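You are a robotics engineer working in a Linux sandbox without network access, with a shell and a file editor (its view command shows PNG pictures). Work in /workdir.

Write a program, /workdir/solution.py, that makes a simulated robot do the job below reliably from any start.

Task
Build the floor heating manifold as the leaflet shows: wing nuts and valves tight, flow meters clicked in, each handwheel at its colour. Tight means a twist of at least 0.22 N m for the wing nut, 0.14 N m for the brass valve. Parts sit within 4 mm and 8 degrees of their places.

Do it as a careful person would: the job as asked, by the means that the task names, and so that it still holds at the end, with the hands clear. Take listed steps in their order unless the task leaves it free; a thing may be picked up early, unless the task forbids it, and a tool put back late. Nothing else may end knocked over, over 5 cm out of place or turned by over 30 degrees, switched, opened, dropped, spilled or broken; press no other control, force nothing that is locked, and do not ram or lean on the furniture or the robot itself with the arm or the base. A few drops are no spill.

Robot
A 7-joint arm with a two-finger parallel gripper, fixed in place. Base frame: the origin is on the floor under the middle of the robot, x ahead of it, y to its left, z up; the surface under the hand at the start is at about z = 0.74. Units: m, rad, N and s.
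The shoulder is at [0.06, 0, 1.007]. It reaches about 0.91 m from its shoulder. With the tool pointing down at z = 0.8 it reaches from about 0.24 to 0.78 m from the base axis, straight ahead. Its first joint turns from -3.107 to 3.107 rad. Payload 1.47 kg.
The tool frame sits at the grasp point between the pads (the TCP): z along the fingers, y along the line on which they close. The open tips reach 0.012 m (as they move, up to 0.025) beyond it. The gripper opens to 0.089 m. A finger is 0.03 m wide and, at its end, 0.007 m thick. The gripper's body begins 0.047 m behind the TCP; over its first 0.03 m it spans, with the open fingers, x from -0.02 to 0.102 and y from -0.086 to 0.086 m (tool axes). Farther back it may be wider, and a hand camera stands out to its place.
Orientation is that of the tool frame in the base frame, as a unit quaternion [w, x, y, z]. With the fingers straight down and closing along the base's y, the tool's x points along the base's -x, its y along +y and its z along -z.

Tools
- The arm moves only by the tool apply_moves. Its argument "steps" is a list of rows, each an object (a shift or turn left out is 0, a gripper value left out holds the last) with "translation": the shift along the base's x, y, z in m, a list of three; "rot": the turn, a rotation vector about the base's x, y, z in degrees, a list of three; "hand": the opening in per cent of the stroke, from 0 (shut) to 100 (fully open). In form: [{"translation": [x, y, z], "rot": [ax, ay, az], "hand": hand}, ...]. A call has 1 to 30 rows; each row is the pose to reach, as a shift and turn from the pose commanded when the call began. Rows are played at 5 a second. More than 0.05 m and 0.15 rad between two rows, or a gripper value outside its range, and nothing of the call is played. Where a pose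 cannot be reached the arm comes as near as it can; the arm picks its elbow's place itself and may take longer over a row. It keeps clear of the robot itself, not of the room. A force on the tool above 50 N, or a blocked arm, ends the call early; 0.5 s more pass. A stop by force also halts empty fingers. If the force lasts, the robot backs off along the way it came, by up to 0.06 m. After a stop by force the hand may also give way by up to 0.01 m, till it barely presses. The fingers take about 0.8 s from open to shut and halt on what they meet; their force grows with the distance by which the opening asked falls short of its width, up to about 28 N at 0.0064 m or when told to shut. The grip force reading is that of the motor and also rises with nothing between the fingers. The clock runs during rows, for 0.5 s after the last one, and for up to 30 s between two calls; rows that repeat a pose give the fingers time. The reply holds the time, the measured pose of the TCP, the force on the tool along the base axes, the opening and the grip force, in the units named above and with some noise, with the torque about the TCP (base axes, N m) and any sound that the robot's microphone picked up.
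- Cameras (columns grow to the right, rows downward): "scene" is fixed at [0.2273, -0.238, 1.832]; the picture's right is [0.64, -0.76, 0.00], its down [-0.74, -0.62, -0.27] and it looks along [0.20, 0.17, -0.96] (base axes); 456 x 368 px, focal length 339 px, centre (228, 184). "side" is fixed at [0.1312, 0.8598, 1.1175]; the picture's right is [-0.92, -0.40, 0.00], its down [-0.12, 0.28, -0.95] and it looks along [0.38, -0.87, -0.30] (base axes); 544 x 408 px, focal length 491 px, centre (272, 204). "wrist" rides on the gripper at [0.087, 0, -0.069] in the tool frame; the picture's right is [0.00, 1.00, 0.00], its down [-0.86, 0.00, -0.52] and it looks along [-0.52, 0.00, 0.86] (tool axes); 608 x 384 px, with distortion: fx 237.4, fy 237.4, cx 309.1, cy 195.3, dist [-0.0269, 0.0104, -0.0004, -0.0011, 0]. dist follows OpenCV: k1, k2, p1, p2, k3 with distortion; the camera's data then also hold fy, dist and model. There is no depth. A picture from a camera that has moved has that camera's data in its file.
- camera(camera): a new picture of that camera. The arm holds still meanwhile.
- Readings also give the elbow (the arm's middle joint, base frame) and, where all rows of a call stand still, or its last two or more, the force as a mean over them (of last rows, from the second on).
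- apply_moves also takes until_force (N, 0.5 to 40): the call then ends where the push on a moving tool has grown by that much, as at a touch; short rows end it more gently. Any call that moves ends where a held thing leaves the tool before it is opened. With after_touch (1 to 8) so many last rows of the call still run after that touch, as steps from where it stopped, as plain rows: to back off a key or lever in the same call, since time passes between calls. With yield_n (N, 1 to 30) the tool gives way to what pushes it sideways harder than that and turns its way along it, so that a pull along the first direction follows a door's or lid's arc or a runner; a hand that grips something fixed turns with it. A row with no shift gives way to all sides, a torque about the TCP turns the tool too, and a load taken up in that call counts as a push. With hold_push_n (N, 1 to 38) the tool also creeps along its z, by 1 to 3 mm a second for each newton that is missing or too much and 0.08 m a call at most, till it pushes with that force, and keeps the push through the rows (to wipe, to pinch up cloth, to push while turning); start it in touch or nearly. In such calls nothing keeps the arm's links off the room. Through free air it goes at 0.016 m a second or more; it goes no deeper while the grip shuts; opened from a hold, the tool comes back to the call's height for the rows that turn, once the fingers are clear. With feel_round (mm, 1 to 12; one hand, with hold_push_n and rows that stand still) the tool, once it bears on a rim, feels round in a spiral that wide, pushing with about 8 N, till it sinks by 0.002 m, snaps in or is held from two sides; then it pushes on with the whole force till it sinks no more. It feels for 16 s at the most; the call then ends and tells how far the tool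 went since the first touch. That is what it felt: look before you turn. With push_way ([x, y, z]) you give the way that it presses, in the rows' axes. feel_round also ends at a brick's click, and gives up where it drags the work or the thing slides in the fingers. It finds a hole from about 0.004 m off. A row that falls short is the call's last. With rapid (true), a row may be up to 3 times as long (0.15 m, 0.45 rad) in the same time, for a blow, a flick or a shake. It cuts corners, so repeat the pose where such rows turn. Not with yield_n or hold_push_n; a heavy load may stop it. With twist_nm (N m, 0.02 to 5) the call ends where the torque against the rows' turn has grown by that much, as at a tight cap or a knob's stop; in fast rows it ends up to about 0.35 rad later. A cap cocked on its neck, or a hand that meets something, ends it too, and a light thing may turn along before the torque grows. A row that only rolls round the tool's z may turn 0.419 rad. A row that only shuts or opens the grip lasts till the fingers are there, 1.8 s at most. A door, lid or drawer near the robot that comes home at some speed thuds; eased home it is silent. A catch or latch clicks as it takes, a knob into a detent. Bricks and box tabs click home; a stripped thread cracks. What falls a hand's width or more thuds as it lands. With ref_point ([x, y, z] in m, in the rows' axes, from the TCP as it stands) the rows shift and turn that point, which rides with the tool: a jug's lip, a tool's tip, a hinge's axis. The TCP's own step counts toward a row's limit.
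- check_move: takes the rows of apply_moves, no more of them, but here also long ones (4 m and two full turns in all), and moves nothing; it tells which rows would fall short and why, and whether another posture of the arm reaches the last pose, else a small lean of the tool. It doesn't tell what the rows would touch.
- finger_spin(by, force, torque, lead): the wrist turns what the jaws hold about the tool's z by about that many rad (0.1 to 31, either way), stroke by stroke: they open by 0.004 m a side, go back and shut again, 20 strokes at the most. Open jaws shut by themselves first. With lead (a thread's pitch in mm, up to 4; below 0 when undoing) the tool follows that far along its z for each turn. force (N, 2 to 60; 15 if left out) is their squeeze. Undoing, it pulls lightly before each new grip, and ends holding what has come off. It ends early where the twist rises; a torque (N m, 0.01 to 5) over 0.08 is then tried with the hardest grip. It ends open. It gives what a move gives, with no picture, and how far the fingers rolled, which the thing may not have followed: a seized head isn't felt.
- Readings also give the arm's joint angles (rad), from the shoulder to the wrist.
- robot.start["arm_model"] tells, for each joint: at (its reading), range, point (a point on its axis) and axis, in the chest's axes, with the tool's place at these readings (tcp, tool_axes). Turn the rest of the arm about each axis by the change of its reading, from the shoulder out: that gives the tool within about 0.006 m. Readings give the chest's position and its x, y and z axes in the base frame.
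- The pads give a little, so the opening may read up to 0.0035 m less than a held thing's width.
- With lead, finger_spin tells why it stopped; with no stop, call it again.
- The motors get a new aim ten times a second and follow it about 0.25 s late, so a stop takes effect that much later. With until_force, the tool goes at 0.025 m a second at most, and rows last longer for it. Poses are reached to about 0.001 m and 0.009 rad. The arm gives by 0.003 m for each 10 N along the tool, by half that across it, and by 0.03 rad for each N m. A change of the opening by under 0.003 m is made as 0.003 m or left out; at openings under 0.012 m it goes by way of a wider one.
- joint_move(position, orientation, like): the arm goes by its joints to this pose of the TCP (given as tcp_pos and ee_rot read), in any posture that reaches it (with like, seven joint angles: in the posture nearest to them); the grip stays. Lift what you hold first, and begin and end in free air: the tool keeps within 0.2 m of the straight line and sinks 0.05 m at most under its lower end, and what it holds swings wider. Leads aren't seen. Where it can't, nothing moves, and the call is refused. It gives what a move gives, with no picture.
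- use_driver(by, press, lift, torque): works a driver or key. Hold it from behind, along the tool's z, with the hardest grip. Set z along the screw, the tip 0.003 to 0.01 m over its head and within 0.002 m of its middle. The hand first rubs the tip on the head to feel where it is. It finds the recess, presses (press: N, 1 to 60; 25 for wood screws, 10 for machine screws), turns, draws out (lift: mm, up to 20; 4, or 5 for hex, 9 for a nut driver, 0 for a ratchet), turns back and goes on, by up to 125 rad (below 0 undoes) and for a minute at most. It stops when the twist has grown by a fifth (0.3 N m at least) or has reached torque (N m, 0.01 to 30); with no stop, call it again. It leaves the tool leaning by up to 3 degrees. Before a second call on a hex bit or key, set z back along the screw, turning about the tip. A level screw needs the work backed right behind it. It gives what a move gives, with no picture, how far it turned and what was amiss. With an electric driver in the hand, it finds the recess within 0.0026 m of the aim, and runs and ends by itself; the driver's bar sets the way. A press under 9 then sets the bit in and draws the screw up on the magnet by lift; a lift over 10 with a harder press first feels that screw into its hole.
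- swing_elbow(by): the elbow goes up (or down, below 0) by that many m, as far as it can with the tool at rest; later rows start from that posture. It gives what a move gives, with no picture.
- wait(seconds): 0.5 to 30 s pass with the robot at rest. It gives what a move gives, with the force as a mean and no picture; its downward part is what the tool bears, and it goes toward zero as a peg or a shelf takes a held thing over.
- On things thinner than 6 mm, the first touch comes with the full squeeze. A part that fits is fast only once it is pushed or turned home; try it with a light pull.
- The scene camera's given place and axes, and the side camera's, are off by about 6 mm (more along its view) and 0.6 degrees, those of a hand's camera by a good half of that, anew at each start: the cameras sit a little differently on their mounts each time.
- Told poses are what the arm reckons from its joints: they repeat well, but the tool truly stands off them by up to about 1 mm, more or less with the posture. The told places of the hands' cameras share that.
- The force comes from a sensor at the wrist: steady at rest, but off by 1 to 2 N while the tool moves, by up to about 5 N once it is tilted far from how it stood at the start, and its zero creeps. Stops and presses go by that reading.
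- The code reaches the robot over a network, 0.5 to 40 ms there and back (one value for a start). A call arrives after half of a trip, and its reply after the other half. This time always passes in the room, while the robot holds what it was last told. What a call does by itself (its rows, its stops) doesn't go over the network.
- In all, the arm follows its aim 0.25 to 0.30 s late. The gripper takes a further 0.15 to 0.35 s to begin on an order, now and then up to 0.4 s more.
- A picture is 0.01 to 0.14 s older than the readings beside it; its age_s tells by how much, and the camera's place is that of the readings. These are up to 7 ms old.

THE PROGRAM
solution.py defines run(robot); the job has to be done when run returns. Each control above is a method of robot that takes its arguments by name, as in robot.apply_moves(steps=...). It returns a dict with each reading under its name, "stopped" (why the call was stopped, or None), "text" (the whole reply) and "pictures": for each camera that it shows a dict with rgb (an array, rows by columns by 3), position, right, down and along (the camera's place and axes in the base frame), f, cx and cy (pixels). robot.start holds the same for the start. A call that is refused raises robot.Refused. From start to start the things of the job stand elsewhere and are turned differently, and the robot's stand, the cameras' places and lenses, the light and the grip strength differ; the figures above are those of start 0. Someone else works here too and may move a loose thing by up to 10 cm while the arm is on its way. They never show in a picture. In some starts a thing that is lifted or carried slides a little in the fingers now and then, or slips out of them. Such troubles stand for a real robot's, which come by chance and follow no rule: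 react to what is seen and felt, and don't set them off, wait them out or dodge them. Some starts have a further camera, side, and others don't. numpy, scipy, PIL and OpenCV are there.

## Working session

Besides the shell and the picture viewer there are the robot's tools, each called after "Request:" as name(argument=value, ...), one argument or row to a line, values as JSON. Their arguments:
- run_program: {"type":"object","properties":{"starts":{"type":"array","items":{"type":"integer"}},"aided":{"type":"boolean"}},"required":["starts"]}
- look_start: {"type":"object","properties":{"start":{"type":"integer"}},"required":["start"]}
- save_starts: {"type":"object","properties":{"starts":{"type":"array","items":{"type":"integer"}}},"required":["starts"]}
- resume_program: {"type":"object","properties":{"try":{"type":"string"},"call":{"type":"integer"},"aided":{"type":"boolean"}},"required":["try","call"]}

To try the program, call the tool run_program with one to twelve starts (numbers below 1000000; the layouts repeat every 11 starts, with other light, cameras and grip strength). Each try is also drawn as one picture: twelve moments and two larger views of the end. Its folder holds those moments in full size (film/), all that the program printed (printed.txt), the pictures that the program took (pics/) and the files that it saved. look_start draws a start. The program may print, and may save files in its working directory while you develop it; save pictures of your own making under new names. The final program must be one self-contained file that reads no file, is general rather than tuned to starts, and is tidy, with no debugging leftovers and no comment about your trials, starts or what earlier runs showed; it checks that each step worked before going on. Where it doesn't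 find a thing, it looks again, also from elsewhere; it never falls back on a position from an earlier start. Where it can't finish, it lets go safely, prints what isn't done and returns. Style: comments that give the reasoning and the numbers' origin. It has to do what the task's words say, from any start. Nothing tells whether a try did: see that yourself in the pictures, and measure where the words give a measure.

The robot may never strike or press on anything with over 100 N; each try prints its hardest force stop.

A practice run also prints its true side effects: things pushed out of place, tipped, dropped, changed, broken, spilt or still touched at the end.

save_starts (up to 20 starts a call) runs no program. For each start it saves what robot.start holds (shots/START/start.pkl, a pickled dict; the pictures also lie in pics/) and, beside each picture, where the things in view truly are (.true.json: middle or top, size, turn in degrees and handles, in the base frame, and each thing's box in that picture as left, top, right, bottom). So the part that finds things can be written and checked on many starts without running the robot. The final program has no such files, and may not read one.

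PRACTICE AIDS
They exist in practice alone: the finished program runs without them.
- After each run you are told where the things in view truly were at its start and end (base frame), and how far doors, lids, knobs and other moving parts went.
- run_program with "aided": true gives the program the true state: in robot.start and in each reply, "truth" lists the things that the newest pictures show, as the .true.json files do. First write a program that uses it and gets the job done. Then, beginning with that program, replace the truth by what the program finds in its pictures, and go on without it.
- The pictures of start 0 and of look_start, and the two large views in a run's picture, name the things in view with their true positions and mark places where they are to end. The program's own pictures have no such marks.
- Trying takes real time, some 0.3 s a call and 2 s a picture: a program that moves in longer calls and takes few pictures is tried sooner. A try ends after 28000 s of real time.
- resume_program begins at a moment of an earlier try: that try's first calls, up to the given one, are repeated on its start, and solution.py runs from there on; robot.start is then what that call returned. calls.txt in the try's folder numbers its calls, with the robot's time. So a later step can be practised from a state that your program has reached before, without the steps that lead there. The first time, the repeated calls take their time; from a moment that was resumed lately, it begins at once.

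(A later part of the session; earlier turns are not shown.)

View /workdir/v/a.png

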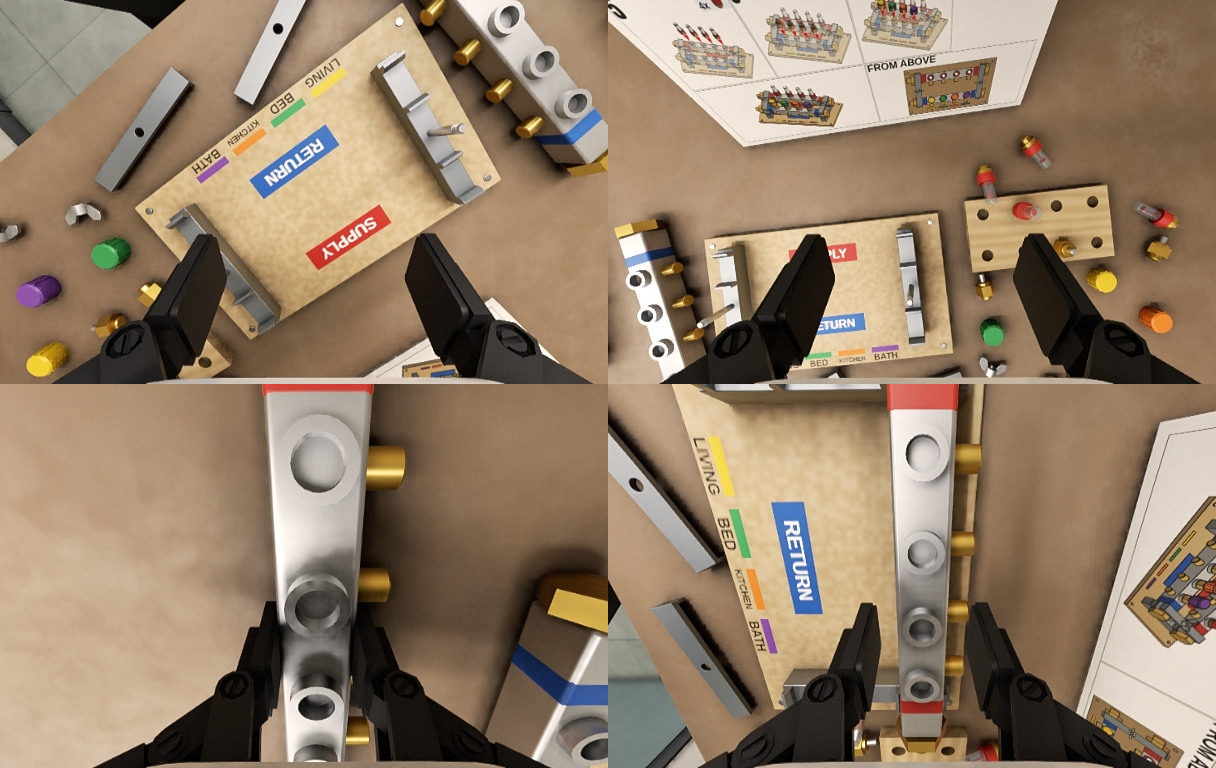

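```bash
cd /workdir && cat src/d_match.py src/g_bench.py
```

```text
# ---------------------------------------------------------------- matching shapes to pictures

# Seen from the table's colour, each material lies along a ray in the plane of the two log colour ratios:
# its direction and spread in degrees, and the distance from which on a pixel counts as that material.
HUES = {STEEL: (128, 50, 0.12), PAPER: (128, 50, 0.12), GLASS: (95, 80, 0.09), BRASS: (-79, 22, 0.27),
        RED: (-4, 34, 0.38), BLUE: (130, 28, 0.5), YELLOW: (-88, 15, 0.5), GREEN: (-160, 35, 0.35),
        ORANGE: (-57, 22, 0.45), PURPLE: (72, 28, 0.4)}


def ramp(x):
    return np.clip(x + 0.5, 0, 1)


def read_picture(view, table_colour):
    """Gives the view its maps: how much each pixel looks like each material, and its edges by direction."""
    smooth = cv2.GaussianBlur(view.rgb, (0, 0), 0.7)
    colour = log_colour(smooth)
    a, b = np.moveaxis(colour[..., :2] - table_colour, -1, 0)
    light = colour[..., 2] - np.median(colour[:len(colour) * 3 // 5, :, 2])
    hue, distance = np.arctan2(b, a) / DEG, np.hypot(a, b)
    looks = np.zeros((12,) + a.shape, np.float32)
    for material, (direction, spread, least) in HUES.items():
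        looks[material] = ramp(2 - 2 * np.abs(wrap(hue - direction, 360)) / spread) * ramp(1.2 * (distance / least - 1))
    looks[[STEEL, PAPER, GLASS]] *= ramp(colour[..., 2] * 2 - 7.6)  # the black fingers have no colour either
    looks[[STEEL, PAPER]] *= ramp(5 - 10 * distance)
    looks[BRASS] = np.maximum(looks[BRASS], 0.6 * ramp(4 * (light - 0.7)))  # a gleam on brass is white
    looks[YELLOW] *= 0.5 + 0.5 * ramp(3 * (distance + 0.8 * light - 0.7))  # brass that strong in colour is dark
    looks[WOOD] = ramp(-14 * (a + 0.6 * b + 0.04)) * ramp(4 - 8 * distance)
    looks[TABLE] = ramp(3 - 30 * distance)
    view.looks = looks

    # The edge maps are 1 on an edge's crest however strong it is, and hold twice its normal's angle.
    gx, gy = (cv2.Sobel(np.log(smooth + 25), cv2.CV_32F, *order, scale=1 / 8) for order in ((1, 0), (0, 1)))
    xx, yy, xy = (gx * gx).sum(2), (gy * gy).sum(2), (gx * gy).sum(2)
    crest = cv2.dilate(xx + yy, np.ones((3, 3), np.uint8)) + 0.004
    view.ridges = np.dstack([(xx - yy) / crest, 2 * xy / crest])
    return view


class Sighting:
    """What a view should show of a thing at about its pose: its faces, its edges and a rim of background."""

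    def __init__(self, view, thing, others=(), most=260):
        self.view, shape, pose = view, thing.shape, thing.pose
        eye = pose.inv()(view.camera.p)

        def towards_eye(points):
            return (eye - points) / norm(eye - points, axis=1)[:, None]

        def thin(chosen, limit):
            chosen = np.flatnonzero(chosen)
            kept = np.linspace(0, len(chosen) - 1, min(limit, len(chosen))).astype(int)
            return chosen[kept], max(1, len(chosen) / limit)

        points, normals, materials = shape.faces
        rays = towards_eye(points)
        facing = (normals * rays).sum(1)
        # Steel that mirrors the table has the table's colour.
        mirrors = (materials == STEEL) & ((2 * facing[:, None] * normals - rays) @ pose.R[2] < 0.1)
        k, share = thin((facing > 0.1) & ~mirrors, most)
        faces, face_materials, areas = points[k], materials[k], facing[k] * share * shape.spacing ** 2

        points, tangents, one, other, lengths, materials = shape.edges
        rays = towards_eye(points)
        front_one, front_other = (one * rays).sum(1) > 0, (other * rays).sum(1) > 0
        outline = front_one != front_other
        k, share = thin(outline | (front_one & front_other & ((one * other).sum(1) < 0.6)), most)
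        outward = np.cross(tangents[k], rays[k])
        lengths = lengths[k] * share * norm(outward, axis=1) * np.where(outline[k], 1, 0.6)
        outward *= (np.sign((outward * (one + other)[k]).sum(1)) / (norm(outward, axis=1) + 1e-9))[:, None]
        edges, tangents, outline = points[k], tangents[k], outline[k]
        rim = edges[outline] + outward[outline] * max(2.5 * MM, shape.spacing)

        points = np.vstack([faces, edges, rim])
        role = np.repeat([0, 1, 2], [len(faces), len(edges), len(rim)])
        seen = ~shape.hides(eye, np.where(role[:, None] == 2, 2 * points - eye, points))
        weight = np.r_[areas, lengths, lengths[outline]] * seen
        # A small piece of another material, like a band or a stem, tells more than its area.
        weight[role == 0] /= (np.bincount(face_materials, weight[role == 0], 12) + 2e-5)[face_materials] ** 0.65
        weight[role == 0] *= np.where(np.isin(face_materials, (RED, BLUE)), 2.5, 1)
        whole = np.array([weight[role == r].sum() for r in range(3)]) + 1e-12
        seen &= view.shows(pose(points), others)
        self.share = weight[seen & (role == 1)].sum() / whole[1]
        self.points, self.role, self.weight = pose(points[seen]), role[seen], (weight / whole[role])[seen]
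        self.material = np.r_[face_materials, materials[k], materials[k][outline]][seen]
        on_edge = self.points[self.role == 1]
        along = view.project(on_edge + tangents[seen[role == 1]] @ pose.R.T * MM) - view.project(on_edge)
        angle = 2 * np.arctan2(along[:, 0], -along[:, 1])
        self.normals = np.c_[np.cos(angle), np.sin(angle)]

    def scores(self, turns, shifts):
        """How well the picture agrees after each of these moves of the thing: about 1 at best, 0 for bare table."""
        if not len(self.points):
            return np.zeros(len(shifts))
        pixels = self.view.project(self.points @ turns.transpose(0, 2, 1) + shifts[:, None]).astype(np.float32)
        rows, columns = self.view.rgb.shape[:2]
        stacked = np.stack([pixels[..., 0], np.clip(pixels[..., 1], 0, rows - 1) + rows * self.material], -1)
        looks = cv2.remap(self.view.looks.reshape(-1, columns), stacked.astype(np.float32), None, cv2.INTER_LINEAR)
        score = looks @ (self.weight * np.array([0.6, 0, -0.4])[self.role])
        if len(self.normals):
            on_edges = np.ascontiguousarray(pixels[:, self.role == 1])
            ridges = cv2.remap(self.view.ridges, on_edges, None, cv2.INTER_LINEAR)
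            score += 0.8 * (ridges * self.normals).sum(2) @ self.weight[self.role == 1]
        return score


def fit(thing, views, others, freedom, rounds=5, tries=60):
    """Moves the thing to where the views show it best, and returns its score and how many views' worth was seen.

    Each row of freedom is a turn about the thing's middle and a shift, by about as much as it may be off.
    The search draws moves at random and narrows in on the best of them."""
    sightings = [s for s in (Sighting(view, thing, others) for view in views) if s.share > 0.15]
    if not sightings:
        return 0.0, 0.0
    middle, random = thing.middle, np.random.default_rng(0)
    weights = np.array([1 / norm(s.view.camera.p - middle) for s in sightings])
    weights /= weights @ [max(s.share, 0.6) for s in sightings]

    def scores(steps):
        moves = steps @ freedom
        turns = Rotation.from_rotvec(moves[:, :3]).as_matrix()
        shifts = middle - turns @ middle + moves[:, 3:]
        return weights @ [s.scores(turns, shifts) for s in sightings] - 0.004 * (steps ** 2).sum(1)

    mean, spread = np.zeros(len(freedom)), np.ones(len(freedom))
    for _ in range(rounds):
        steps = np.vstack([mean, mean + spread * random.standard_normal((tries, len(mean)))])
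        best = steps[np.argsort(-scores(steps))[:max(4, tries // 10)]]
        rank = 1 / np.arange(1, len(best) + 1)
        mean = np.average(best, 0, rank)
        spread = 0.7 * np.sqrt(np.average((best - mean) ** 2, 0, rank)) + 0.3 * spread
    move = mean @ freedom
    thing.pose = thing.pose.turned(move[:3], middle).shifted(move[3:])
    return scores(mean[None])[0], sum(s.share for s in sightings)


def scan(thing, views, others, way, reach):
    """Tries the thing every 10 mm along a way, and moves it to the best place that no other takes. Returns the gain."""
    steps = sorted(range(-int(reach / 0.01), int(reach / 0.01) + 1), key=abs)
    rivals = [Thing(thing.kind, thing.pose.shifted(way * 0.01 * step)) for step in steps]
    rivals[1:] = [rival for rival in rivals[1:] if all(norm(rival.middle - t.middle) > 18 * MM for t in others)]
    scores = [fit(rival, views, others, np.r_[0, 0, 0, way * 3 * MM][None], 2, 30)[0] for rival in rivals]
    thing.pose = rivals[np.argmax(scores)].pose
    return max(scores) - scores[0]


def is_bottom_up(thing, view):
    """A wheel or a bar has the same outline either way up, so its upper face has to tell."""
    if family(thing.kind) == "wheel":  # its bore is a tenth as bright as its face
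        face = thing.middle + np.array([[(x, y, 11) for x in range(-9, 10)] for y in range(-9, 10)]) * MM
        light = cv2.blur(view.sample(view.rgb, face).max(2), (3, 3))
        return light[5:14, 5:14].min() < 0.4 * np.median(light)
    # Along a bar's ports the brightness ripples by 7 to 25 per cent, along its plain underside by 1.
    face = thing.pose(np.array([[(x, y, 0) for x in range(-95, 96)] for y in range(-8, 9, 2)]) * MM) + Z * 21 * MM
    light = np.log(view.sample(view.rgb, face).mean(2) + 10)
    ripple = np.abs(light - cv2.blur(light, (13, 1))).ravel()[view.shows(face.reshape(-1, 3))]
    return ripple.mean() < 0.035 if len(ripple) > 400 else not thing.upright


def on_table(shift, angle):
    """The freedom of a thing that rests on the table."""
    return np.array([np.r_[0, 0, 0, X * shift], np.r_[0, 0, 0, Y * shift], np.r_[Z * angle, 0, 0, 0]])


# ---------------------------------------------------------------- the bench

# The hand camera in the tool's frame, as the robot's data give it; it looks straight down at a tilt of -31 degrees.
CAMERA = Pose(np.array([[0, 1, 0], [-0.856, 0, -0.517], [-0.517, 0, 0.856]]).T, (0.087, 0, -0.069))
PARTS = {"rack": 1, "red bar": 1, "blue bar": 1, "strap": 2, **{f"{name} wheel": 1 for name in WHEEL_COLOURS},
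         "meter": 4, "valve": 4, "nut": 2}
# The least score that counts as a find: plain bright shapes match better than glass and gleaming metal do.
LEAST = {"rack": 0.8, "bar": 0.58, "strap": 0.8, "wheel": 0.72, "meter": 0.52, "valve": 0.46, "nut": 0.55}
# A part that has fallen may lie on the bars, 68 mm up; a bar also in or on the saddles, a strap with its lips
# hanging down. A nut up there could not be told from the steel under it.
PERCHES = {"bar": (32, 45, 68), "strap": (59, 68), "nut": ()}
# From 0.36 m up the camera sees 0.9 x 0.4 m, so these places round the board cover the bench with a wide overlap.
SURVEY = [(-0.33, 0, 0), (0, -0.12, 0), (0.3, -0.12, 0), (0.36, 0.05, 0), (0.15, 0.12, 0)]


class Bench:
    """What stands on the table, as the hand camera has seen it, and safe ways through it."""

    def __init__(self, arm):
        self.arm, self.kinematics = arm, arm.kinematics
        self.table, self.mount, self.table_colour = 0.74, Pose(), None
        self.board, self.colours = None, None  # its pose, and the colour that the label at each station calls for
        self.places, self.margins = None, None  # spots on the table, and how far each is from its edge
        self.things, self.held, self.grasp = [], None, None
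        self.failures = []  # where a part was and how the hand stood in each try that went wrong

    def others(self, thing):
        return [t for t in self.things if t is not thing]

    def neighbours(self, things):
        """The other loose parts within a hand's width of these."""
        return [t for t in self.things if t.loose and t.kind != "rack" and t not in things
                and any(norm(t.middle - other.middle) < t.shape.radius + 60 * MM for other in things)]

    def obstacles(self, but=None):
        return Obstacles(self.table, self.others(but or self.held))

    def inward(self, point):
        return heading(self.kinematics.points[0] - point)

    def range_of(self, points):
        return norm((points - self.kinematics.points[0])[..., :2], axis=-1)

    # ------------------------------------------------------------ moving

    def room(self, obstacles, joints):
        """The clearance of arm, hand and load from the things, and the height of hand and load over the table."""
        tool, points, _ = self.kinematics.forward(joints)
        solids = [(hand(self.arm.opening), tool)]
        if self.held:
            solids.append((self.held.shape, tool @ self.grasp.tool.inv()))
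        return (min(obstacles.arm_gap(points), *(obstacles.gap(*solid) for solid in solids)),
                min(obstacles.height(*solid) for solid in solids))

    def raised(self, pose, height):
        """The pose lifted to this height, and drawn in if it is out of reach there; with its joint angles."""
        postures = [self.arm.joints, None] if pose is self.arm.pose else [None]
        if pose is self.arm.pose and pose.p[2] > self.table + height:
            return pose, self.arm.joints
        inward = turn(Z * self.inward(pose.p)) @ X
        for draw, posture in product(range(0, 200, 25), postures):
            lifted = pose.shifted(Z * max(0, self.table + height - pose.p[2]) + inward * draw * MM)
            joints = self.kinematics.solve(lifted, posture)
            if joints is not None:
                return lifted, joints
        return None, None

    def way(self, target):
        """The lowest way up and over to the pose that clears everything: where it leaves, and its joint angles.

        75 mm over the table also clears loose parts that have been moved since they were seen."""
        obstacles = self.obstacles()
        for height in 0.11, 0.14, 0.17, 0.2, 0.24, 0.29, 0.35:
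            (leave, first), (arrive, last) = self.raised(self.arm.pose, height), self.raised(target, height)
            if leave and arrive:
                path = np.linspace(first, last, 3 + 2 * int(np.abs(last - first).max() / 0.2))
                if all(gap > 22 * MM and over > 75 * MM for gap, over in (self.room(obstacles, q) for q in path)):
                    return leave, path
        return None

    def travel(self, target):
        way = self.way(target)
        if way is None:
            raise Trouble("there is no clear way")
        self.arm.reach(way[0])
        self.arm.swing(way[1])
        self.arm.reach(target, pace=15 * MM)

    # ------------------------------------------------------------ looking

    def look(self):
        picture = self.arm.robot.camera(camera="wrist")["pictures"]["wrist"]
        view = View(picture, self.mount, self.arm.pose, self.arm.opening)
        if self.held:
            self.held.pose = self.arm.pose @ self.grasp.tool.inv()
        return view if self.table_colour is None else read_picture(view, self.table_colour)

    def gaze(self, point, sides, count=None):
        """Views of the point from the first count of these sides that the arm can take.

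        A side is the camera's azimuth (0: looking at the robot), the hand's tilt and the distance."""
        views, obstacles = [], self.obstacles()
        for azimuth, tilt, distance in sides:
            R = tool_axes(self.inward(point) + azimuth * DEG, tilt * DEG)
            pose = Pose(R, point - R @ CAMERA(Z * distance))
            joints = self.kinematics.solve(pose)
            if len(views) != count and joints is not None and min(self.room(obstacles, joints)) > 25 * MM:
                try:
                    self.travel(pose)
                    views.append(self.look())
                except Trouble:
                    pass
        return views

    def survey(self, azimuth=0):
        sides = [(azimuth, -31, 0.36), (azimuth, -20, 0.33), (0, -31, 0.36), (180 - 30, 0, 0.36)]
        return [view for place in SURVEY for view in self.gaze(self.board(place), sides, 1)]

    def find_board(self):
        wrist, scene = (View(self.arm.robot.start["pictures"][camera], Pose()) for camera in ("wrist", "scene"))
        board = spot_board(wrist, self.table) or spot_board(scene, self.table)
        for distance, azimuth in product((0.5, 0.65), (40, 0, 80, -40, -80)):
            if board is None:
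                # From 0.45 m the fingers stay above the leaflet, wherever that stands.
                for view in self.gaze(turn(Z * azimuth * DEG) @ X * distance + Z * self.table, [(0, -20, 0.45)]):
                    board = spot_board(view, self.table)
        if board is None:
            raise Hopeless("the board is not in sight")
        return board

    def measure_board(self):
        """Measures the board and the camera's mount. Returns the close views of the board and those of the bench."""
        sides = [(0, -31, 0.3), (0, 0, 0.24), (-70, -5, 0.22), (-135, -20, 0.26), (70, -5, 0.22), (135, -20, 0.26)]
        for aside in 0, 25, -25:
            close = self.gaze(self.board((0, -0.02, BOARD_TOP * MM)), np.add(sides, (aside, 0, 0)))
            wide = self.survey(aside)
            fitted = min(len(close), len(wide)) > 2 and calibrate(close + wide[1::3], self.board)
            if fitted:
                self.board, self.mount = fitted
                return close, wide
        raise Hopeless("the board cannot be measured")

    def take_stock(self):
        """Finds and measures the board, reads its colour labels and finds all parts."""
        self.board = self.find_board()
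        for view in self.gaze(self.board.p, [(0, -31, 0.36)]):
            self.board = spot_board(view, self.table) or self.board
        # Until the leaflet has been seen, the hand keeps out of the whole space behind the board.
        self.things = [Thing("board", self.board, False)]
        self.things += [Thing("leaflet", self.board @ Pose(p=(x, 0.19, 0)), False) for x in (-0.2, 0.2)]
        close, wide = self.measure_board()
        self.table, self.things[0].pose = self.board.p[2], self.board
        beside = self.board(np.array(list(product(np.r_[-500:-190:10, 190:500:10], range(-150, 150, 10), [0]))) * MM)
        colours = []
        for view in wide:
            view.camera = view.told @ self.mount
            colours.append(view.sample(log_colour(view.rgb), beside[None])[0][view.shows(beside)])
        self.table_colour = np.median(np.vstack(colours), 0)[:2]
        for view in close + wide:
            read_picture(view, self.table_colour)
        self.colours = self.read_labels(close)
        self.things[1:] = Search(wide, self.board, self.things[:1]).leaflet() or self.things[1:]
        self.update(wide)
        if self.missing():
            self.update(wide + self.survey(60))
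        self.places, self.margins = Search(wide, self.board, self.things).table_top()

    def read_labels(self, views):
        """The colour of the label before each station."""
        patches = np.array([[(x + d, y, BOARD_TOP) for d in range(-16, 17, 2)] for x, y, *_ in LABELS[2:]]) * MM
        likeness = {name: sum(view.sample(view.looks[colour], self.board(patches)).mean(1) for view in views)
                    for name, colour in WHEEL_COLOURS.items()}
        return max(permutations(likeness), key=lambda names: sum(likeness[name][i] for i, name in enumerate(names)))

    def missing(self):
        counts = {kind: count - sum(t.kind == kind for t in self.things) for kind, count in PARTS.items()}
        return {kind: count for kind, count in counts.items() if count}

    def forget(self, things):
        self.things[:] = [t for t in self.things if t not in things]

    def update(self, views):
        """Forgets the loose things that these views do not show in their places, and finds those that are missing."""
        search = Search(views, self.board, self.things)
        for thing in [t for t in self.things if t.loose]:
            solid = [t for t in self.others(thing) if t.kind != "rack" or not search.in_rack(thing)]
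            score, seen = self.locate(thing, search.best_views(thing), solid, on_table(1.5 * MM, 0.03))
            if seen > 0.7 and score < 0.6 * LEAST[family(thing.kind)]:
                self.forget([thing])
        for kind, count in self.missing().items():
            found = search.find(kind, count, LEAST[family(kind)])
            self.things += sorted(found, key=lambda t: 0.05 * len(self.failed(t)) - t.merit)[:count]

    def find_perched(self, kind, views):
        """Looks for a part that has fallen on top of what is built. Its steel and brass mislead, so this comes last."""
        found, built = [], self.obstacles()
        for level in PERCHES.get(family(kind), (68,)):
            found += Search(views, self.board, self.things, level * MM).find(kind, 1, LEAST[family(kind)])
        found = [t for t in found if built.gap(t.shape, t.pose) < 4 * MM and not self.failed(t)]
        self.things += sorted(found, key=lambda t: -t.score)[:1]

    def find_tumbled(self, kind, views, visited):
        """Looks from close by at three more of the likeliest spots for a small part that has come to rest askew."""
        search, enough = Search(views, self.board, self.things), len(visited) + 3
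        for pose in chain(*zip(*(search.guesses(kind, rest, period, 14) for rest, period in RESTS[family(kind)]))):
            spot = pose(SHAPES[kind].middle)
            if not search.is_off_table(spot) and all(norm(spot - other) > 25 * MM for other in visited):
                visited.append(spot)
                close = self.gaze(spot, [(azimuth, -10, 0.2) for azimuth in (0, 80, -80, 150, -150, 40, -40)], 3)
                found = Search(close, self.board, self.things).tumbled(kind, spot) if len(close) > 1 else []
                self.things += [t for t in found if t.score > LEAST[family(kind)]]
                if kind not in self.missing() or len(visited) == enough:
                    return

    def failed(self, thing):
        """The hand's attitudes in the tries that went wrong at this thing's place."""
        return [R for place, R in self.failures if norm(place - thing.middle) < 15 * MM]

    def search(self, kind, near):
        """Looks for a part: round the place where it was last, then over the whole bench, then from other sides."""
        sides = [(0, -31, 0.3), (70, -10, 0.28), (-70, -10, 0.28), (150, 0, 0.3), (-150, 0, 0.3), (150, 15, 0.36),
                 (-150, 15, 0.36), (160, 25, 0.4)]
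        self.arm.fingers(STROKE)
        views, visited = self.gaze(np.r_[near[:2], self.table], sides, 3), []
        for azimuth in None, 0, 60, -60:
            if azimuth is not None:
                views += self.survey(azimuth)
            self.update(views)
            if azimuth is not None and kind in self.missing() and not SHAPES[kind].is_long:
                self.find_tumbled(kind, views, visited)
            if azimuth is not None and kind in self.missing():
                self.find_perched(kind, views)
            if kind not in self.missing():
                return

    def locate(self, thing, views, others, freedom):
        """Measures a part near its known place. Strap and bars match fairly well even when moved along their length."""
        if thing.is_long:
            fit(thing, views, others, freedom)
            scan(thing, views, others, thing.length, 0.1)
        fit(thing, views, others, freedom, tries=90)
        return fit(thing, views, others, 0.4 * freedom, tries=90)

    def confirm(self, thing):
        """Measures a part from where the hand stands. Tells whether it is there."""
        view, others = self.look(), [t for t in self.others(thing) if t.kind != "rack"]
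        angle = min(0.15, 3 * MM / thing.shape.radius)
        if thing.upright:
            angle = {"valve": 0.3, "meter": 0, "wheel": 0}.get(family(thing.kind), angle)
        freedom, rolls = on_table(3 * MM, angle), thing.kind == "nut" and abs(thing.pose.R[2, 2]) < 0.6
        if rolls:
            freedom = np.vstack([freedom, np.r_[0.2 * thing.pose.R[:, 2], 0, 0, 0]])
        score, seen = self.locate(thing, [view], others, freedom)
        if rolls:
            axis = thing.pose.R[:, 2]
            wings = unit(np.cross(Z, axis))
            thing.pose = Pose(np.array([wings, np.cross(axis, wings), axis]).T, thing.pose.p)
        level = family(thing.kind) in ("wheel", "bar") and abs(thing.pose.R[2, 2]) > 0.95
        if level and is_bottom_up(thing, view) == thing.upright:
            flipped = thing.pose.turned(thing.pose.R[:, 1] * np.pi)
            thing.pose = flipped.shifted(Z * (thing.middle - flipped(thing.shape.middle))[2])
            score, seen = self.locate(thing, [view], others, freedom)
        # The fingers shade the part, so it scores less than in the open; bare table scores about 0.
        return score > 0.7 * LEAST[family(thing.kind)] * min(1, seen / 0.6)

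    def hold_as(self, seen):
        self.held.pose, self.grasp = seen.pose, self.grasp._replace(tool=seen.pose.inv() @ self.arm.pose)
        return True

    def grasp_is_off(self):
        """Whether the part was moved along the pads between the last look and the grip; the grasp is then set right."""
        view, held, way = self.look(), self.held, unit(np.cross(self.arm.pose.R[:, 1], Z))
        seen, others = Thing(held.kind, held.pose), [t for t in self.others(held) if t.kind != "rack"]
        gain = scan(seen, [view], others, way, np.ptp(held.pose(held.shape.corners) @ way) / 2 + 12 * MM)
        return gain > 0.12 and norm(seen.middle - held.middle) > 9 * MM and self.hold_as(seen)

    def load_has_slid(self):
        """Whether the held part has clearly slid or turned between the pads; the grasp is then set right.

        A part that has not moved is matched to 2 mm across the line of sight and to 5 degrees, and gains little.
        Strap and bars are too featureless along their length for this, and are never turned over anyway."""
        if self.held.is_long:
            return False
        view, held, axis = self.look(), self.held, self.arm.pose.R[:, 1]
        seen, ray = Thing(held.kind, held.pose), unit(held.middle - view.camera.p)
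        freedom = np.array([np.r_[0, 0, 0, np.cross(axis, ray) * 2 * MM], np.r_[0, 0, 0, ray * MM],
                            np.r_[axis * min(0.08, 5 * MM / held.shape.radius), 0, 0, 0]])
        before, _, after = (fit(seen, [view], [], size * freedom, tries=90)[0] for size in (0, 1.5, 0.4))
        slide, tilt = norm(np.cross(seen.middle - held.middle, ray)), norm(turn_vector(seen.pose.R @ held.pose.R.T))
        return after > before + 0.16 and (slide > 2 * MM or tilt > 5 * DEG) and self.hold_as(seen)

    def drift(self, thing, view):
        """How far a fixed thing seems to have moved, which is what the arm's reckoning is off in this posture."""
        seen = Thing(thing.kind, thing.pose)
        for size in 1, 0.4:
            score, share = fit(seen, [view], self.others(thing), size * on_table(1.2 * MM, 0), tries=90)
        return (seen.pose.p - thing.pose.p) * (score > 0.6 and share > 0.4)
```

```bash
cd /workdir && cat src/c_shapes.py src/e_find.py
```

```text
# ---------------------------------------------------------------- shapes (mm)

TABLE, WOOD, STEEL, GLASS, PAPER, BRASS, RED, BLUE, YELLOW, GREEN, ORANGE, PURPLE = range(12)
WHEEL_COLOURS = {"yellow": YELLOW, "green": GREEN, "orange": ORANGE, "purple": PURPLE}


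def box(x, y, z):
    return np.array([(a, b, c) for a in x for b in y for c in z], float)


def rod(diameter, ends, axis=2, at=(0, 0), sides=20):
    """The corners of a round or six-sided piece along one of the axes."""
    angles = np.arange(sides) * 2 * np.pi / sides
    ring = np.c_[np.cos(angles), np.sin(angles)] * diameter / 2 + at
    return np.array([np.insert(point, axis, end) for point in ring for end in ends])


class Shape:
    """Convex pieces, each of one material, with points on their faces and edges for pictures and clearances."""

    def __init__(self, pieces, spacing):
        self.spacing = spacing * MM
        hulls = [ConvexHull(corners * MM) for corners, _ in pieces]
        planes = [np.unique(hull.equations.round(6) + 0.0, axis=0) for hull in hulls]
        self.planes, self.first = np.vstack(planes), np.cumsum([0] + [len(p) for p in planes[:-1]])
        self.corners = np.vstack([hull.points for hull in hulls])
        self.middle = (self.corners.min(0) + self.corners.max(0)) / 2
        self.radius = norm(self.corners - self.middle, axis=1).max()
        self.is_long = self.radius > 50 * MM
        self.hulls, self.materials = hulls, [material for _, material in pieces]

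    @cached_property
    def faces(self):
        """Evenly spread points of the outer surface: points, normals, materials."""
        rows = []
        for hull, material in zip(self.hulls, self.materials):
            a, b, c = hull.points[hull.simplices].transpose(1, 0, 2)
            area = np.cumsum(norm(np.cross(b - a, c - a), axis=1)) / 2 / self.spacing ** 2
            n = np.arange(int(area[-1])) + 0.5
            i, along = np.searchsorted(area, n), np.sqrt(n * 0.7548777 % 1)[:, None]
            across = (n * 0.5698403 % 1)[:, None]  # steps of the plastic number leave no clumps or gaps
            points = a[i] + along * (b[i] - a[i] + across * (c[i] - b[i]))
            rows.append(np.c_[points, hull.equations[i, :3], np.full(len(n), material)])
        rows = np.vstack(rows)
        rows = rows[self.distance(rows[:, :3] + 0.3 * MM * rows[:, 3:6]) > 0]
        return rows[:, :3], rows[:, 3:6], rows[:, 6].astype(int)

    @cached_property
    def edges(self):
        """Points on the pieces' edges: points, tangents, both faces' normals, lengths, materials."""
        rows = []
        for hull, material in zip(self.hulls, self.materials):
            for i, k in np.ndindex(hull.neighbors.shape):
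                one, other = hull.equations[[i, hull.neighbors[i, k]], :3]
                if i < hull.neighbors[i, k] and one @ other < 0.9999:
                    a, b = hull.points[np.delete(hull.simplices[i], k)]
                    length = norm(b - a)
                    n = int(np.ceil(length / self.spacing))
                    rows += [np.r_[a + (b - a) * (j + 0.5) / n, unit(b - a), one, other, length / n, material]
                             for j in range(n)]
        rows = np.array(rows)
        return rows[:, :3], rows[:, 3:6], rows[:, 6:9], rows[:, 9:12], rows[:, 12], rows[:, 13].astype(int)

    @cached_property
    def skin(self):
        return np.vstack([self.faces[0], self.edges[0]])

    def distance(self, points):
        """How far each point lies outside, below 0 inside; near corners it errs on the safe side."""
        return np.maximum.reduceat(points @ self.planes[:, :3].T + self.planes[:, 3], self.first, 1).min(1)

    def hides(self, eye, points):
        """Whether the shape lies between the eye and each point."""
        rays = points - eye
        slope = (rays @ self.planes[:, :3].T).astype(np.float32)
        t = -(self.planes @ np.r_[eye, 1]).astype(np.float32) / np.where(slope == 0, 1e-12, slope)
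        enter = np.maximum.reduceat(np.where(slope < 0, t, 0), self.first, 1)
        leave = np.minimum.reduceat(np.where(slope < 0, 9, t), self.first, 1)
        return (enter < np.minimum(leave - 1e-4, 1 - 0.4 * MM / norm(rays, axis=1)[:, None])).any(1)


def bar_shape(band):
    """Origin in the tube's middle; the inlet is at -x and the outlets point to -y, as when it is built in."""
    cuts = (-138, -108, -95, 95, 108, 138)
    pieces = [(box(cuts[i:i + 2], (-17, 17), (-17, 17)), band if i % 2 else STEEL) for i in range(5)]
    pieces += [(rod(45, ends, 0, sides=6), BRASS) for ends in ((-152, -138), (138, 152))]
    pieces += [(rod(24, (-168, -152), 0), BRASS)]
    pieces += [(rod(24, (17, 25.5), 2, (x, 0)), STEEL) for x in STATIONS]
    pieces += [(rod(14, (-33, -17), 1, (x, 0), 12), BRASS) for x in STATIONS]
    return Shape(pieces, 4)


def board_shape():
    pieces = [(box((-175, 175), (-115, 95), (0, BOARD_TOP)), WOOD)]
    for x in STUDS:
        pieces += [(box((x - 11, x + 11), (-79, 79), (BOARD_TOP, 34)), STEEL)]
        pieces += [(rod(8, (34, STUD_TOP), 2, (x, 0)), STEEL)]
        pieces += [(box((x - 11, x + 11), (y - 3, y + 3), (34, 44)), STEEL) for y in (-75, -29, 29, 75)]
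    return Shape(pieces, 6)


def nut_shape():
    wing = ((7, 3), (12, 3), (21, 12), (20.5, 19), (18, 21), (11, 19.5), (7, 11))
    wings = [np.array([(side * x, y, z) for x, z in wing for y in (-1.5, 1.5)]) for side in (-1, 1)]
    return Shape([(corners, STEEL) for corners in [rod(16, (0, 11))] + wings], 1.6)


def leaflet_shape():
    """A card that stands like a tent; origin in the middle of its front edge."""
    return Shape([(np.array([(x, y, z) for x in (-212, 212) for y, z in ((-3, 0), (150, 286), (303, 0))]), PAPER)], 12)


# The round parts have their origin in the middle of their foot, and z up along their axis.
SHAPES = {
    "meter": Shape([(rod(15, (0, 7)), BRASS), (rod(22, (7, 14)), BRASS), (rod(25, (14, 27)), RED),
                    (rod(15.5, (27, 57)), GLASS)], 2),
    "valve": Shape([(rod(15, (0, 7)), BRASS), (rod(27, (7, 22), sides=6), BRASS), (rod(17, (22, 26)), BRASS),
                    (rod(7.5, (26, 38), sides=12), STEEL)], 1.6),
    "nut": nut_shape(),
    "strap": Shape([(box((-11, 11), (-74, 74), (0, 5)), STEEL)]
                   + [(box((-11, 11), ends, (-9, 0)), STEEL) for ends in ((-74, -71), (71, 74))], 3),
    "red bar": bar_shape(RED),
    "blue bar": bar_shape(BLUE),
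    "rack": Shape([(box((-105, 105), (-52, 52), (0, 16)), WOOD)], 5),
    "board": board_shape(),
    "leaflet": leaflet_shape(),
    **{f"{name} wheel": Shape([(rod(30, (0, 22)), colour)], 2) for name, colour in WHEEL_COLOURS.items()},
}


def fingertip(opening):
    """How far the tips reach beyond the TCP: the fingers swing on 55 mm links, so 12 mm when open and 25 mm shut."""
    return -0.030 + np.sqrt(0.055 ** 2 - (opening / 2 - 0.009) ** 2)


@lru_cache(maxsize=None)
def hand_shape(opening_mm, whole=True):
    """The hand in the tool's frame, a little larger than it is; if not whole, what its own camera sees of it."""
    tip, half = fingertip(opening_mm * MM) / MM, opening_mm / 2
    # Pad, its mount, inner and outer link: half their width, and their outline, out from the pad and back from the tip.
    knuckle = [(53 - half / 5, behind + half / 3) for behind in (57, 66)]
    finger = ((15, [(0, 0), (7, 0), (0, 44), (8, 44)]), (9.5, [(5, 14), (14, 14), (5, 40), (14, 40)]),
              (16, [(0, 36), (14, 34), (19, 43), (22, 70), (0, 70)]),
              (9, [(14, 37), (34, 52), *knuckle, (0, 104), (0, 60)]))
    pieces = [np.array([(x, side * (half + out), tip - behind) for out, behind in outline for x in (-width, width)])
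              for width, outline in finger for side in (-1, 1)]
    pieces += [np.vstack([box((-21, 29), (-51, 51), [-46]), box((-39, 39), (-51, 51), [-150])])]
    if whole:
        camera = ((35, -148), (35, -133), (73, -80), (103, -59), (115, -86))
        pieces += [box((-56, -20), (-19, 19), (-122, -81)), box((-50, 50), (-50, 50), (-230, -150)),
                   np.array([(x, y, z) for x, z in camera for y in (-17, 17)])]
    return Shape([(corners, TABLE) for corners in pieces], 10)


class Thing:
    """Something on the table: its kind, its pose, and whether it is still to be built in."""

    def __init__(self, kind, pose, loose=True):
        self.kind, self.shape, self.pose, self.loose = kind, SHAPES[kind], pose, loose
        self.score = 0.0  # how well it matched the pictures when it was found

    @property
    def middle(self):
        return self.pose(self.shape.middle)

    @property
    def length(self):
        """The direction in which it is longest."""
        return self.pose.R[:, np.argmax(np.ptp(self.shape.corners, axis=0))]

    @property
    def is_long(self):
        return self.shape.is_long

    @property
    def upright(self):
        return self.pose.R[2, 2] > np.cos(20 * DEG)

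    @property
    def merit(self):
        """From afar, a bar or a strap matches nearly as well the wrong way up, which is the less likely."""
        return self.score + 0.1 * (self.is_long and self.upright)


# ---------------------------------------------------------------- finding things

def lying(angle, roll=0):
    return turn(X * angle * DEG) @ turn(Z * roll * DEG)


# The ways in which each kind can rest on a flat top, and after how many degrees its look from above repeats.
RESTS = {
    "meter": [(lying(99), 360), (np.eye(3), 0)],
    "valve": [(lying(90), 360), (np.eye(3), 60)],
    "nut": [(lying(90), 360), (np.eye(3), 180)],
    "wheel": [(np.eye(3), 0), (lying(90), 180)],
    "strap": [(np.eye(3), 180), (turn(Y * np.pi / 2), 360), (lying(180), 180)],
    "bar": [(lying(angle), 360) for angle in (0, 30, 90, 139, 180, -108, -66)],
    "rack": [(np.eye(3), 180)],
}
RACK_HOLES = np.array([(x, y, 9) for x in (-81, -27, 27, 81) for y in (-30, 30)]) * MM


def family(kind):
    return kind.split()[-1]


def sunk(thing, others):
    """How deep the thing reaches into one of the others; below 0 where it stands clear of them."""
    near = [o for o in others if norm(o.middle - thing.middle) < o.shape.radius + thing.shape.radius]
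    points = np.vstack([thing.shape.skin] + [hull.points.mean(0) for hull in thing.shape.hulls])
    return -min([1] + [o.shape.distance((o.pose.inv() @ thing.pose)(points)).min() for o in near])


def inset(points, sides):
    """How far points lie within a convex outline on the table."""
    return -(points[..., :2] @ sides[:, :2].T + sides[:, 2]).max(-1)


class Search:
    """Looks for things in a set of views: all over the table or, given a level, at that height over the board."""

    def __init__(self, views, board, things, level=0.0):
        self.views, self.board, self.things, self.level = views, board, things, level
        self.low, self.high = np.array([(-0.35, -0.25), (0.35, 0.25)] if level else [(-0.65, -0.36), (0.7, 0.42)])

    def grid(self, height, cell):
        x, y = np.meshgrid(*(np.arange(a, b, cell) for a, b in zip(self.low, self.high)))
        return self.board(np.stack([x, y, np.full_like(x, height)], -1))

    def plan(self, material, height, cell):
        """How much the level at this height looks like the material, from above; unseen places count as 0."""
        points = self.grid(height, cell)
        total, weight = np.zeros(points.shape[:2]), 0.3
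        for view in self.views:
            looks = view.sample(view.looks[material], points)
            seen = view.sample(np.ones_like(view.looks[0]), points) > 0.99
            seen[seen] = view.shows(points[seen])
            # Nothing counts that a known thing hides, nor what has the leaflet right behind it.
            telling = seen & (looks > 0.2)
            if telling.any():
                beyond = view.on_level(view.project(points[telling]), self.board.p[2] - 10 * MM)
                seen[telling] = (view.shows(points[telling], self.things)
                                 & view.shows(beyond, [t for t in self.things if t.kind == "leaflet"]))
            total, weight = total + looks * seen, weight + seen
        return (total / weight).astype(np.float32)

    def outline(self, window, share):
        """The sides of the hull of the things and of the places that have this share of bare table round them."""
        bare = self.grid(0, 5 * MM)[cv2.blur(self.plan(TABLE, 0, 5 * MM), (window // 5,) * 2) > share]
        known = [t.middle for t in self.things if t.kind != "leaflet"]
        return ConvexHull(np.vstack([bare[::3], self.board(SHAPES["board"].corners), *known])[:, :2]).equations

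    @cached_property
    def table_edge(self):
        return self.outline(25, 0.6)

    def is_off_table(self, points):
        """Beyond the table's edge, the floor and the robot's stand can pass for a part, though never for a good one."""
        return inset(points, self.table_edge) < 3 * MM

    def guesses(self, kind, rest, period, count):
        """Poses at which the upper faces of the resting shape correlate best with the plans."""
        shape = SHAPES[kind]
        points, normals, materials = shape.faces
        lift = Z * (self.level - (shape.corners @ rest[2]).min()) - rest @ shape.middle * [1, 1, 0]
        top = (normals @ rest[2] > 0.3) & ~shape.hides(rest[2] * 5, points)
        points, areas, materials = points[top] @ rest.T + lift, normals[top] @ rest[2], materials[top]
        cell = max(2.5 * MM, shape.spacing)
        half = int(shape.radius / cell) + 9
        plans = {m: self.plan(m, points[materials == m, 2].mean(), cell) for m in set(materials)}
        angles = np.arange(0, period or 1, max(4, min(20, 0.4 / shape.radius))) * DEG
        response = []
        for angle in angles:
            at = np.round(points @ turn(Z * angle)[:2].T / cell).astype(int) + half
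            total = 0
            for m, plan in plans.items():
                kernel = np.zeros((2 * half + 1,) * 2, np.float32)
                np.add.at(kernel, tuple(at[materials == m].T[::-1]), areas[materials == m])
                kernel = cv2.GaussianBlur(kernel, (0, 0), 0.8) - cv2.GaussianBlur(kernel, (0, 0), 4)
                total = total + cv2.filter2D(plan, -1, kernel / areas[materials == m].sum() ** 0.5)
            response.append(total)
        response, poses = np.array(response), []
        if not shape.is_long:
            response[:, self.is_off_table(self.grid(0, cell))] *= 0.4
        cells = np.dstack(np.meshgrid(*map(np.arange, response.shape[:0:-1])))
        spot = np.maximum(7.5, 0.8 * np.abs(points[:, :2]).max(0) / cell)
        for _ in range(count):
            k, row, column = np.unravel_index(response.argmax(), response.shape)
            place = Pose(turn(Z * angles[k]), np.r_[self.low + cell * np.array([column, row]), 0])
            poses.append(self.board @ place @ Pose(rest, lift))
            # The same spot stays open for a clearly different turn: ends are easily mixed up from above.
            alike = np.abs(wrap(angles - angles[k], (period or 360) * DEG)) < 70 * DEG
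            offsets = (cells - (column, row)) @ turn(Z * angles[k])[:2, :2]
            response[alike[:, None, None] & (np.abs(offsets) < spot).all(2)] = -np.inf
        return poses

    def find(self, kind, count=1, least=0.42):
        """The good matches of this kind that stand clear of the known things; count is how many are expected."""
        trials = []
        for rest, period in RESTS[family(kind)]:
            for pose in self.guesses(kind, rest, period, 3 + 3 * count if period == 360 else 2 + 2 * count):
                thing = Thing(kind, pose)
                thing.pose = pose if self.level else pose.shifted(Z * self.support(thing.middle))
                trials.append((thing, on_table(4 * MM, min(0.25, 8 * MM / thing.shape.radius))))
        for rack in [t for t in self.things if t.kind == "rack" and kind in ("meter", "valve")]:
            trials += [(Thing(kind, rack.pose @ Pose(turn(Z * np.pi / 2), hole)), on_table(0.7 * MM, 0.3))
                       for hole in RACK_HOLES]
        for thing, freedom in trials:
            solid = [t for t in self.things if t.kind != "rack" or not self.in_rack(thing)]
            thing.score = fit(thing, self.best_views(thing), solid, freedom)[0]
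        likely, found = sorted((t for t, _ in trials if t.score > 0.5 * least), key=lambda t: -t.score), []
        # A long thing that lies askew on something matches much alike in all its rests, till each has settled.
        for thing in likely[:12] if likely and likely[0].is_long and likely[0].score < 1.22 * least else ():
            thing.score = self.settle(thing)
        for thing in sorted((t for t in likely if t.score > 0.6 * least), key=lambda t: -t.merit):
            if all(norm(thing.middle - t.middle) > 15 * MM for t in self.things + found if t.kind == kind):
                thing.score = self.settle(thing) - 0.15 * (not thing.is_long and self.is_off_table(thing.middle))
                # Parts stand in the rack, and the leaflet's place is known only roughly.
                solid = [t for t in self.things + found if t.kind not in ("rack", "leaflet")]
                if thing.score > least and sunk(thing, solid) < 5 * MM:
                    found.append(thing)
        return found

    def tumbled(self, kind, spot):
        """The best match of a small part near this spot, in any attitude in which it bears on something there."""
        shape, freedom = SHAPES[kind], np.diag([0.15] * 3 + [2 * MM] * 3)
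        middle = np.r_[spot[:2], self.board.p[2] + self.support(spot) + 12 * MM]
        trials = [Thing(kind, Pose(R, middle - R @ shape.middle)) for R in Rotation.create_group("I").as_matrix()]

        def clearance(thing):
            return min(thing.pose(shape.corners)[:, 2].min() - self.board.p[2], -sunk(thing, self.things))

        for size, kept in (2.5, 20), (2, 10), (1.2, 5), (0.6, 1):
            for thing in trials:
                for _ in range(4):
                    thing.pose = thing.pose.shifted(-Z * clearance(thing))
                thing.score = fit(thing, self.views, self.things, size * freedom)[0]
                thing.score -= 0.04 * max(0, abs(clearance(thing)) / MM - 2)
            trials = sorted(trials, key=lambda t: -t.score)[:kept]
        return trials

    def leaflet(self):
        """The leaflet, by its lower edge: paper just behind the edge, table before it and beyond its ends."""
        cell = 5 * MM
        plan, trials = self.plan(PAPER, 0, cell), []
        kernel = np.zeros((121, 121), np.float32)
        kernel[54:66, 10:111], kernel[60:66, 18:103] = -1, 1
        for angle in range(-40, 41, 2):
            turned = cv2.warpAffine(kernel, cv2.getRotationMatrix2D((60, 60), -angle, 1), (121, 121))
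            response = cv2.filter2D(plan, -1, turned / (kernel > 0).sum(), borderType=cv2.BORDER_CONSTANT)
            response[:int(-self.low[1] / cell)] = -1  # it stands behind the board
            trials.append((response.max(), angle, cv2.minMaxLoc(response)[3]))
        score, angle, at = max(trials)
        place = Pose(turn(Z * angle * DEG), np.r_[self.low + cell * np.array(at), 0])
        return [Thing("leaflet", self.board @ place, False)] if score > 0.25 else []

    def table_top(self):
        """Places 25 mm apart, and how far each lies within what surely is table: bare for 50 mm all round."""
        places = self.grid(0, 25 * MM).reshape(-1, 3)
        margins = inset(places, self.outline(105, 0.68))
        return places[margins > 0], margins[margins > 0]

    def best_views(self, thing, count=3):
        views = [v for v in self.views if v.shows(thing.middle[None])[0]]
        return sorted(views, key=lambda v: norm(v.camera.p - thing.middle))[:count]

    def support(self, point):
        """The height of the wooden top under this point, 0 on the bare table."""
        for thing in self.things:
            foot = thing.pose.inv()(point) * [1, 1, 0]
            if thing.kind in ("board", "rack") and thing.shape.distance(foot[None])[0] <= 0:
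                return thing.shape.hulls[0].max_bound[2]
        return 0.0

    def in_rack(self, thing):
        return any(t.kind == "rack" and norm(t.pose(RACK_HOLES) - thing.pose.p, axis=1).min() < 4 * MM
                   for t in self.things)

    def settle(self, thing):
        """Refines the pose; a part may also lean on something, if that fits clearly better."""
        views, others = self.best_views(thing), [t for t in self.things if t is not thing]
        angle = min(0.1, 2.5 * MM / thing.shape.radius)
        score = fit(thing, views, others, on_table(1.5 * MM, angle))[0]
        if len(views) < 2 or thing.kind == "rack" or self.in_rack(thing):
            return score
        leaning, freedom = Thing(thing.kind, thing.pose), np.diag([angle] * 3 + [1.5 * MM] * 3)
        freedom[:3, :3] += (0.1 - angle) * np.outer(thing.length, thing.length)  # a long thing may well have rolled
        for size in 2, 1.5, 0.7:
            fit(leaning, views, others, size * freedom, 6, 90)
        under_table = self.board.p[2] - leaning.pose(thing.shape.corners)[:, 2].min()
        leaning.pose = leaning.pose.shifted(Z * max(0, under_table))
        better = fit(leaning, views, others, on_table(1.5 * MM, angle))[0]
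        if better < score + 0.09:
            return score
        thing.pose = leaning.pose
        return better - 0.05
```

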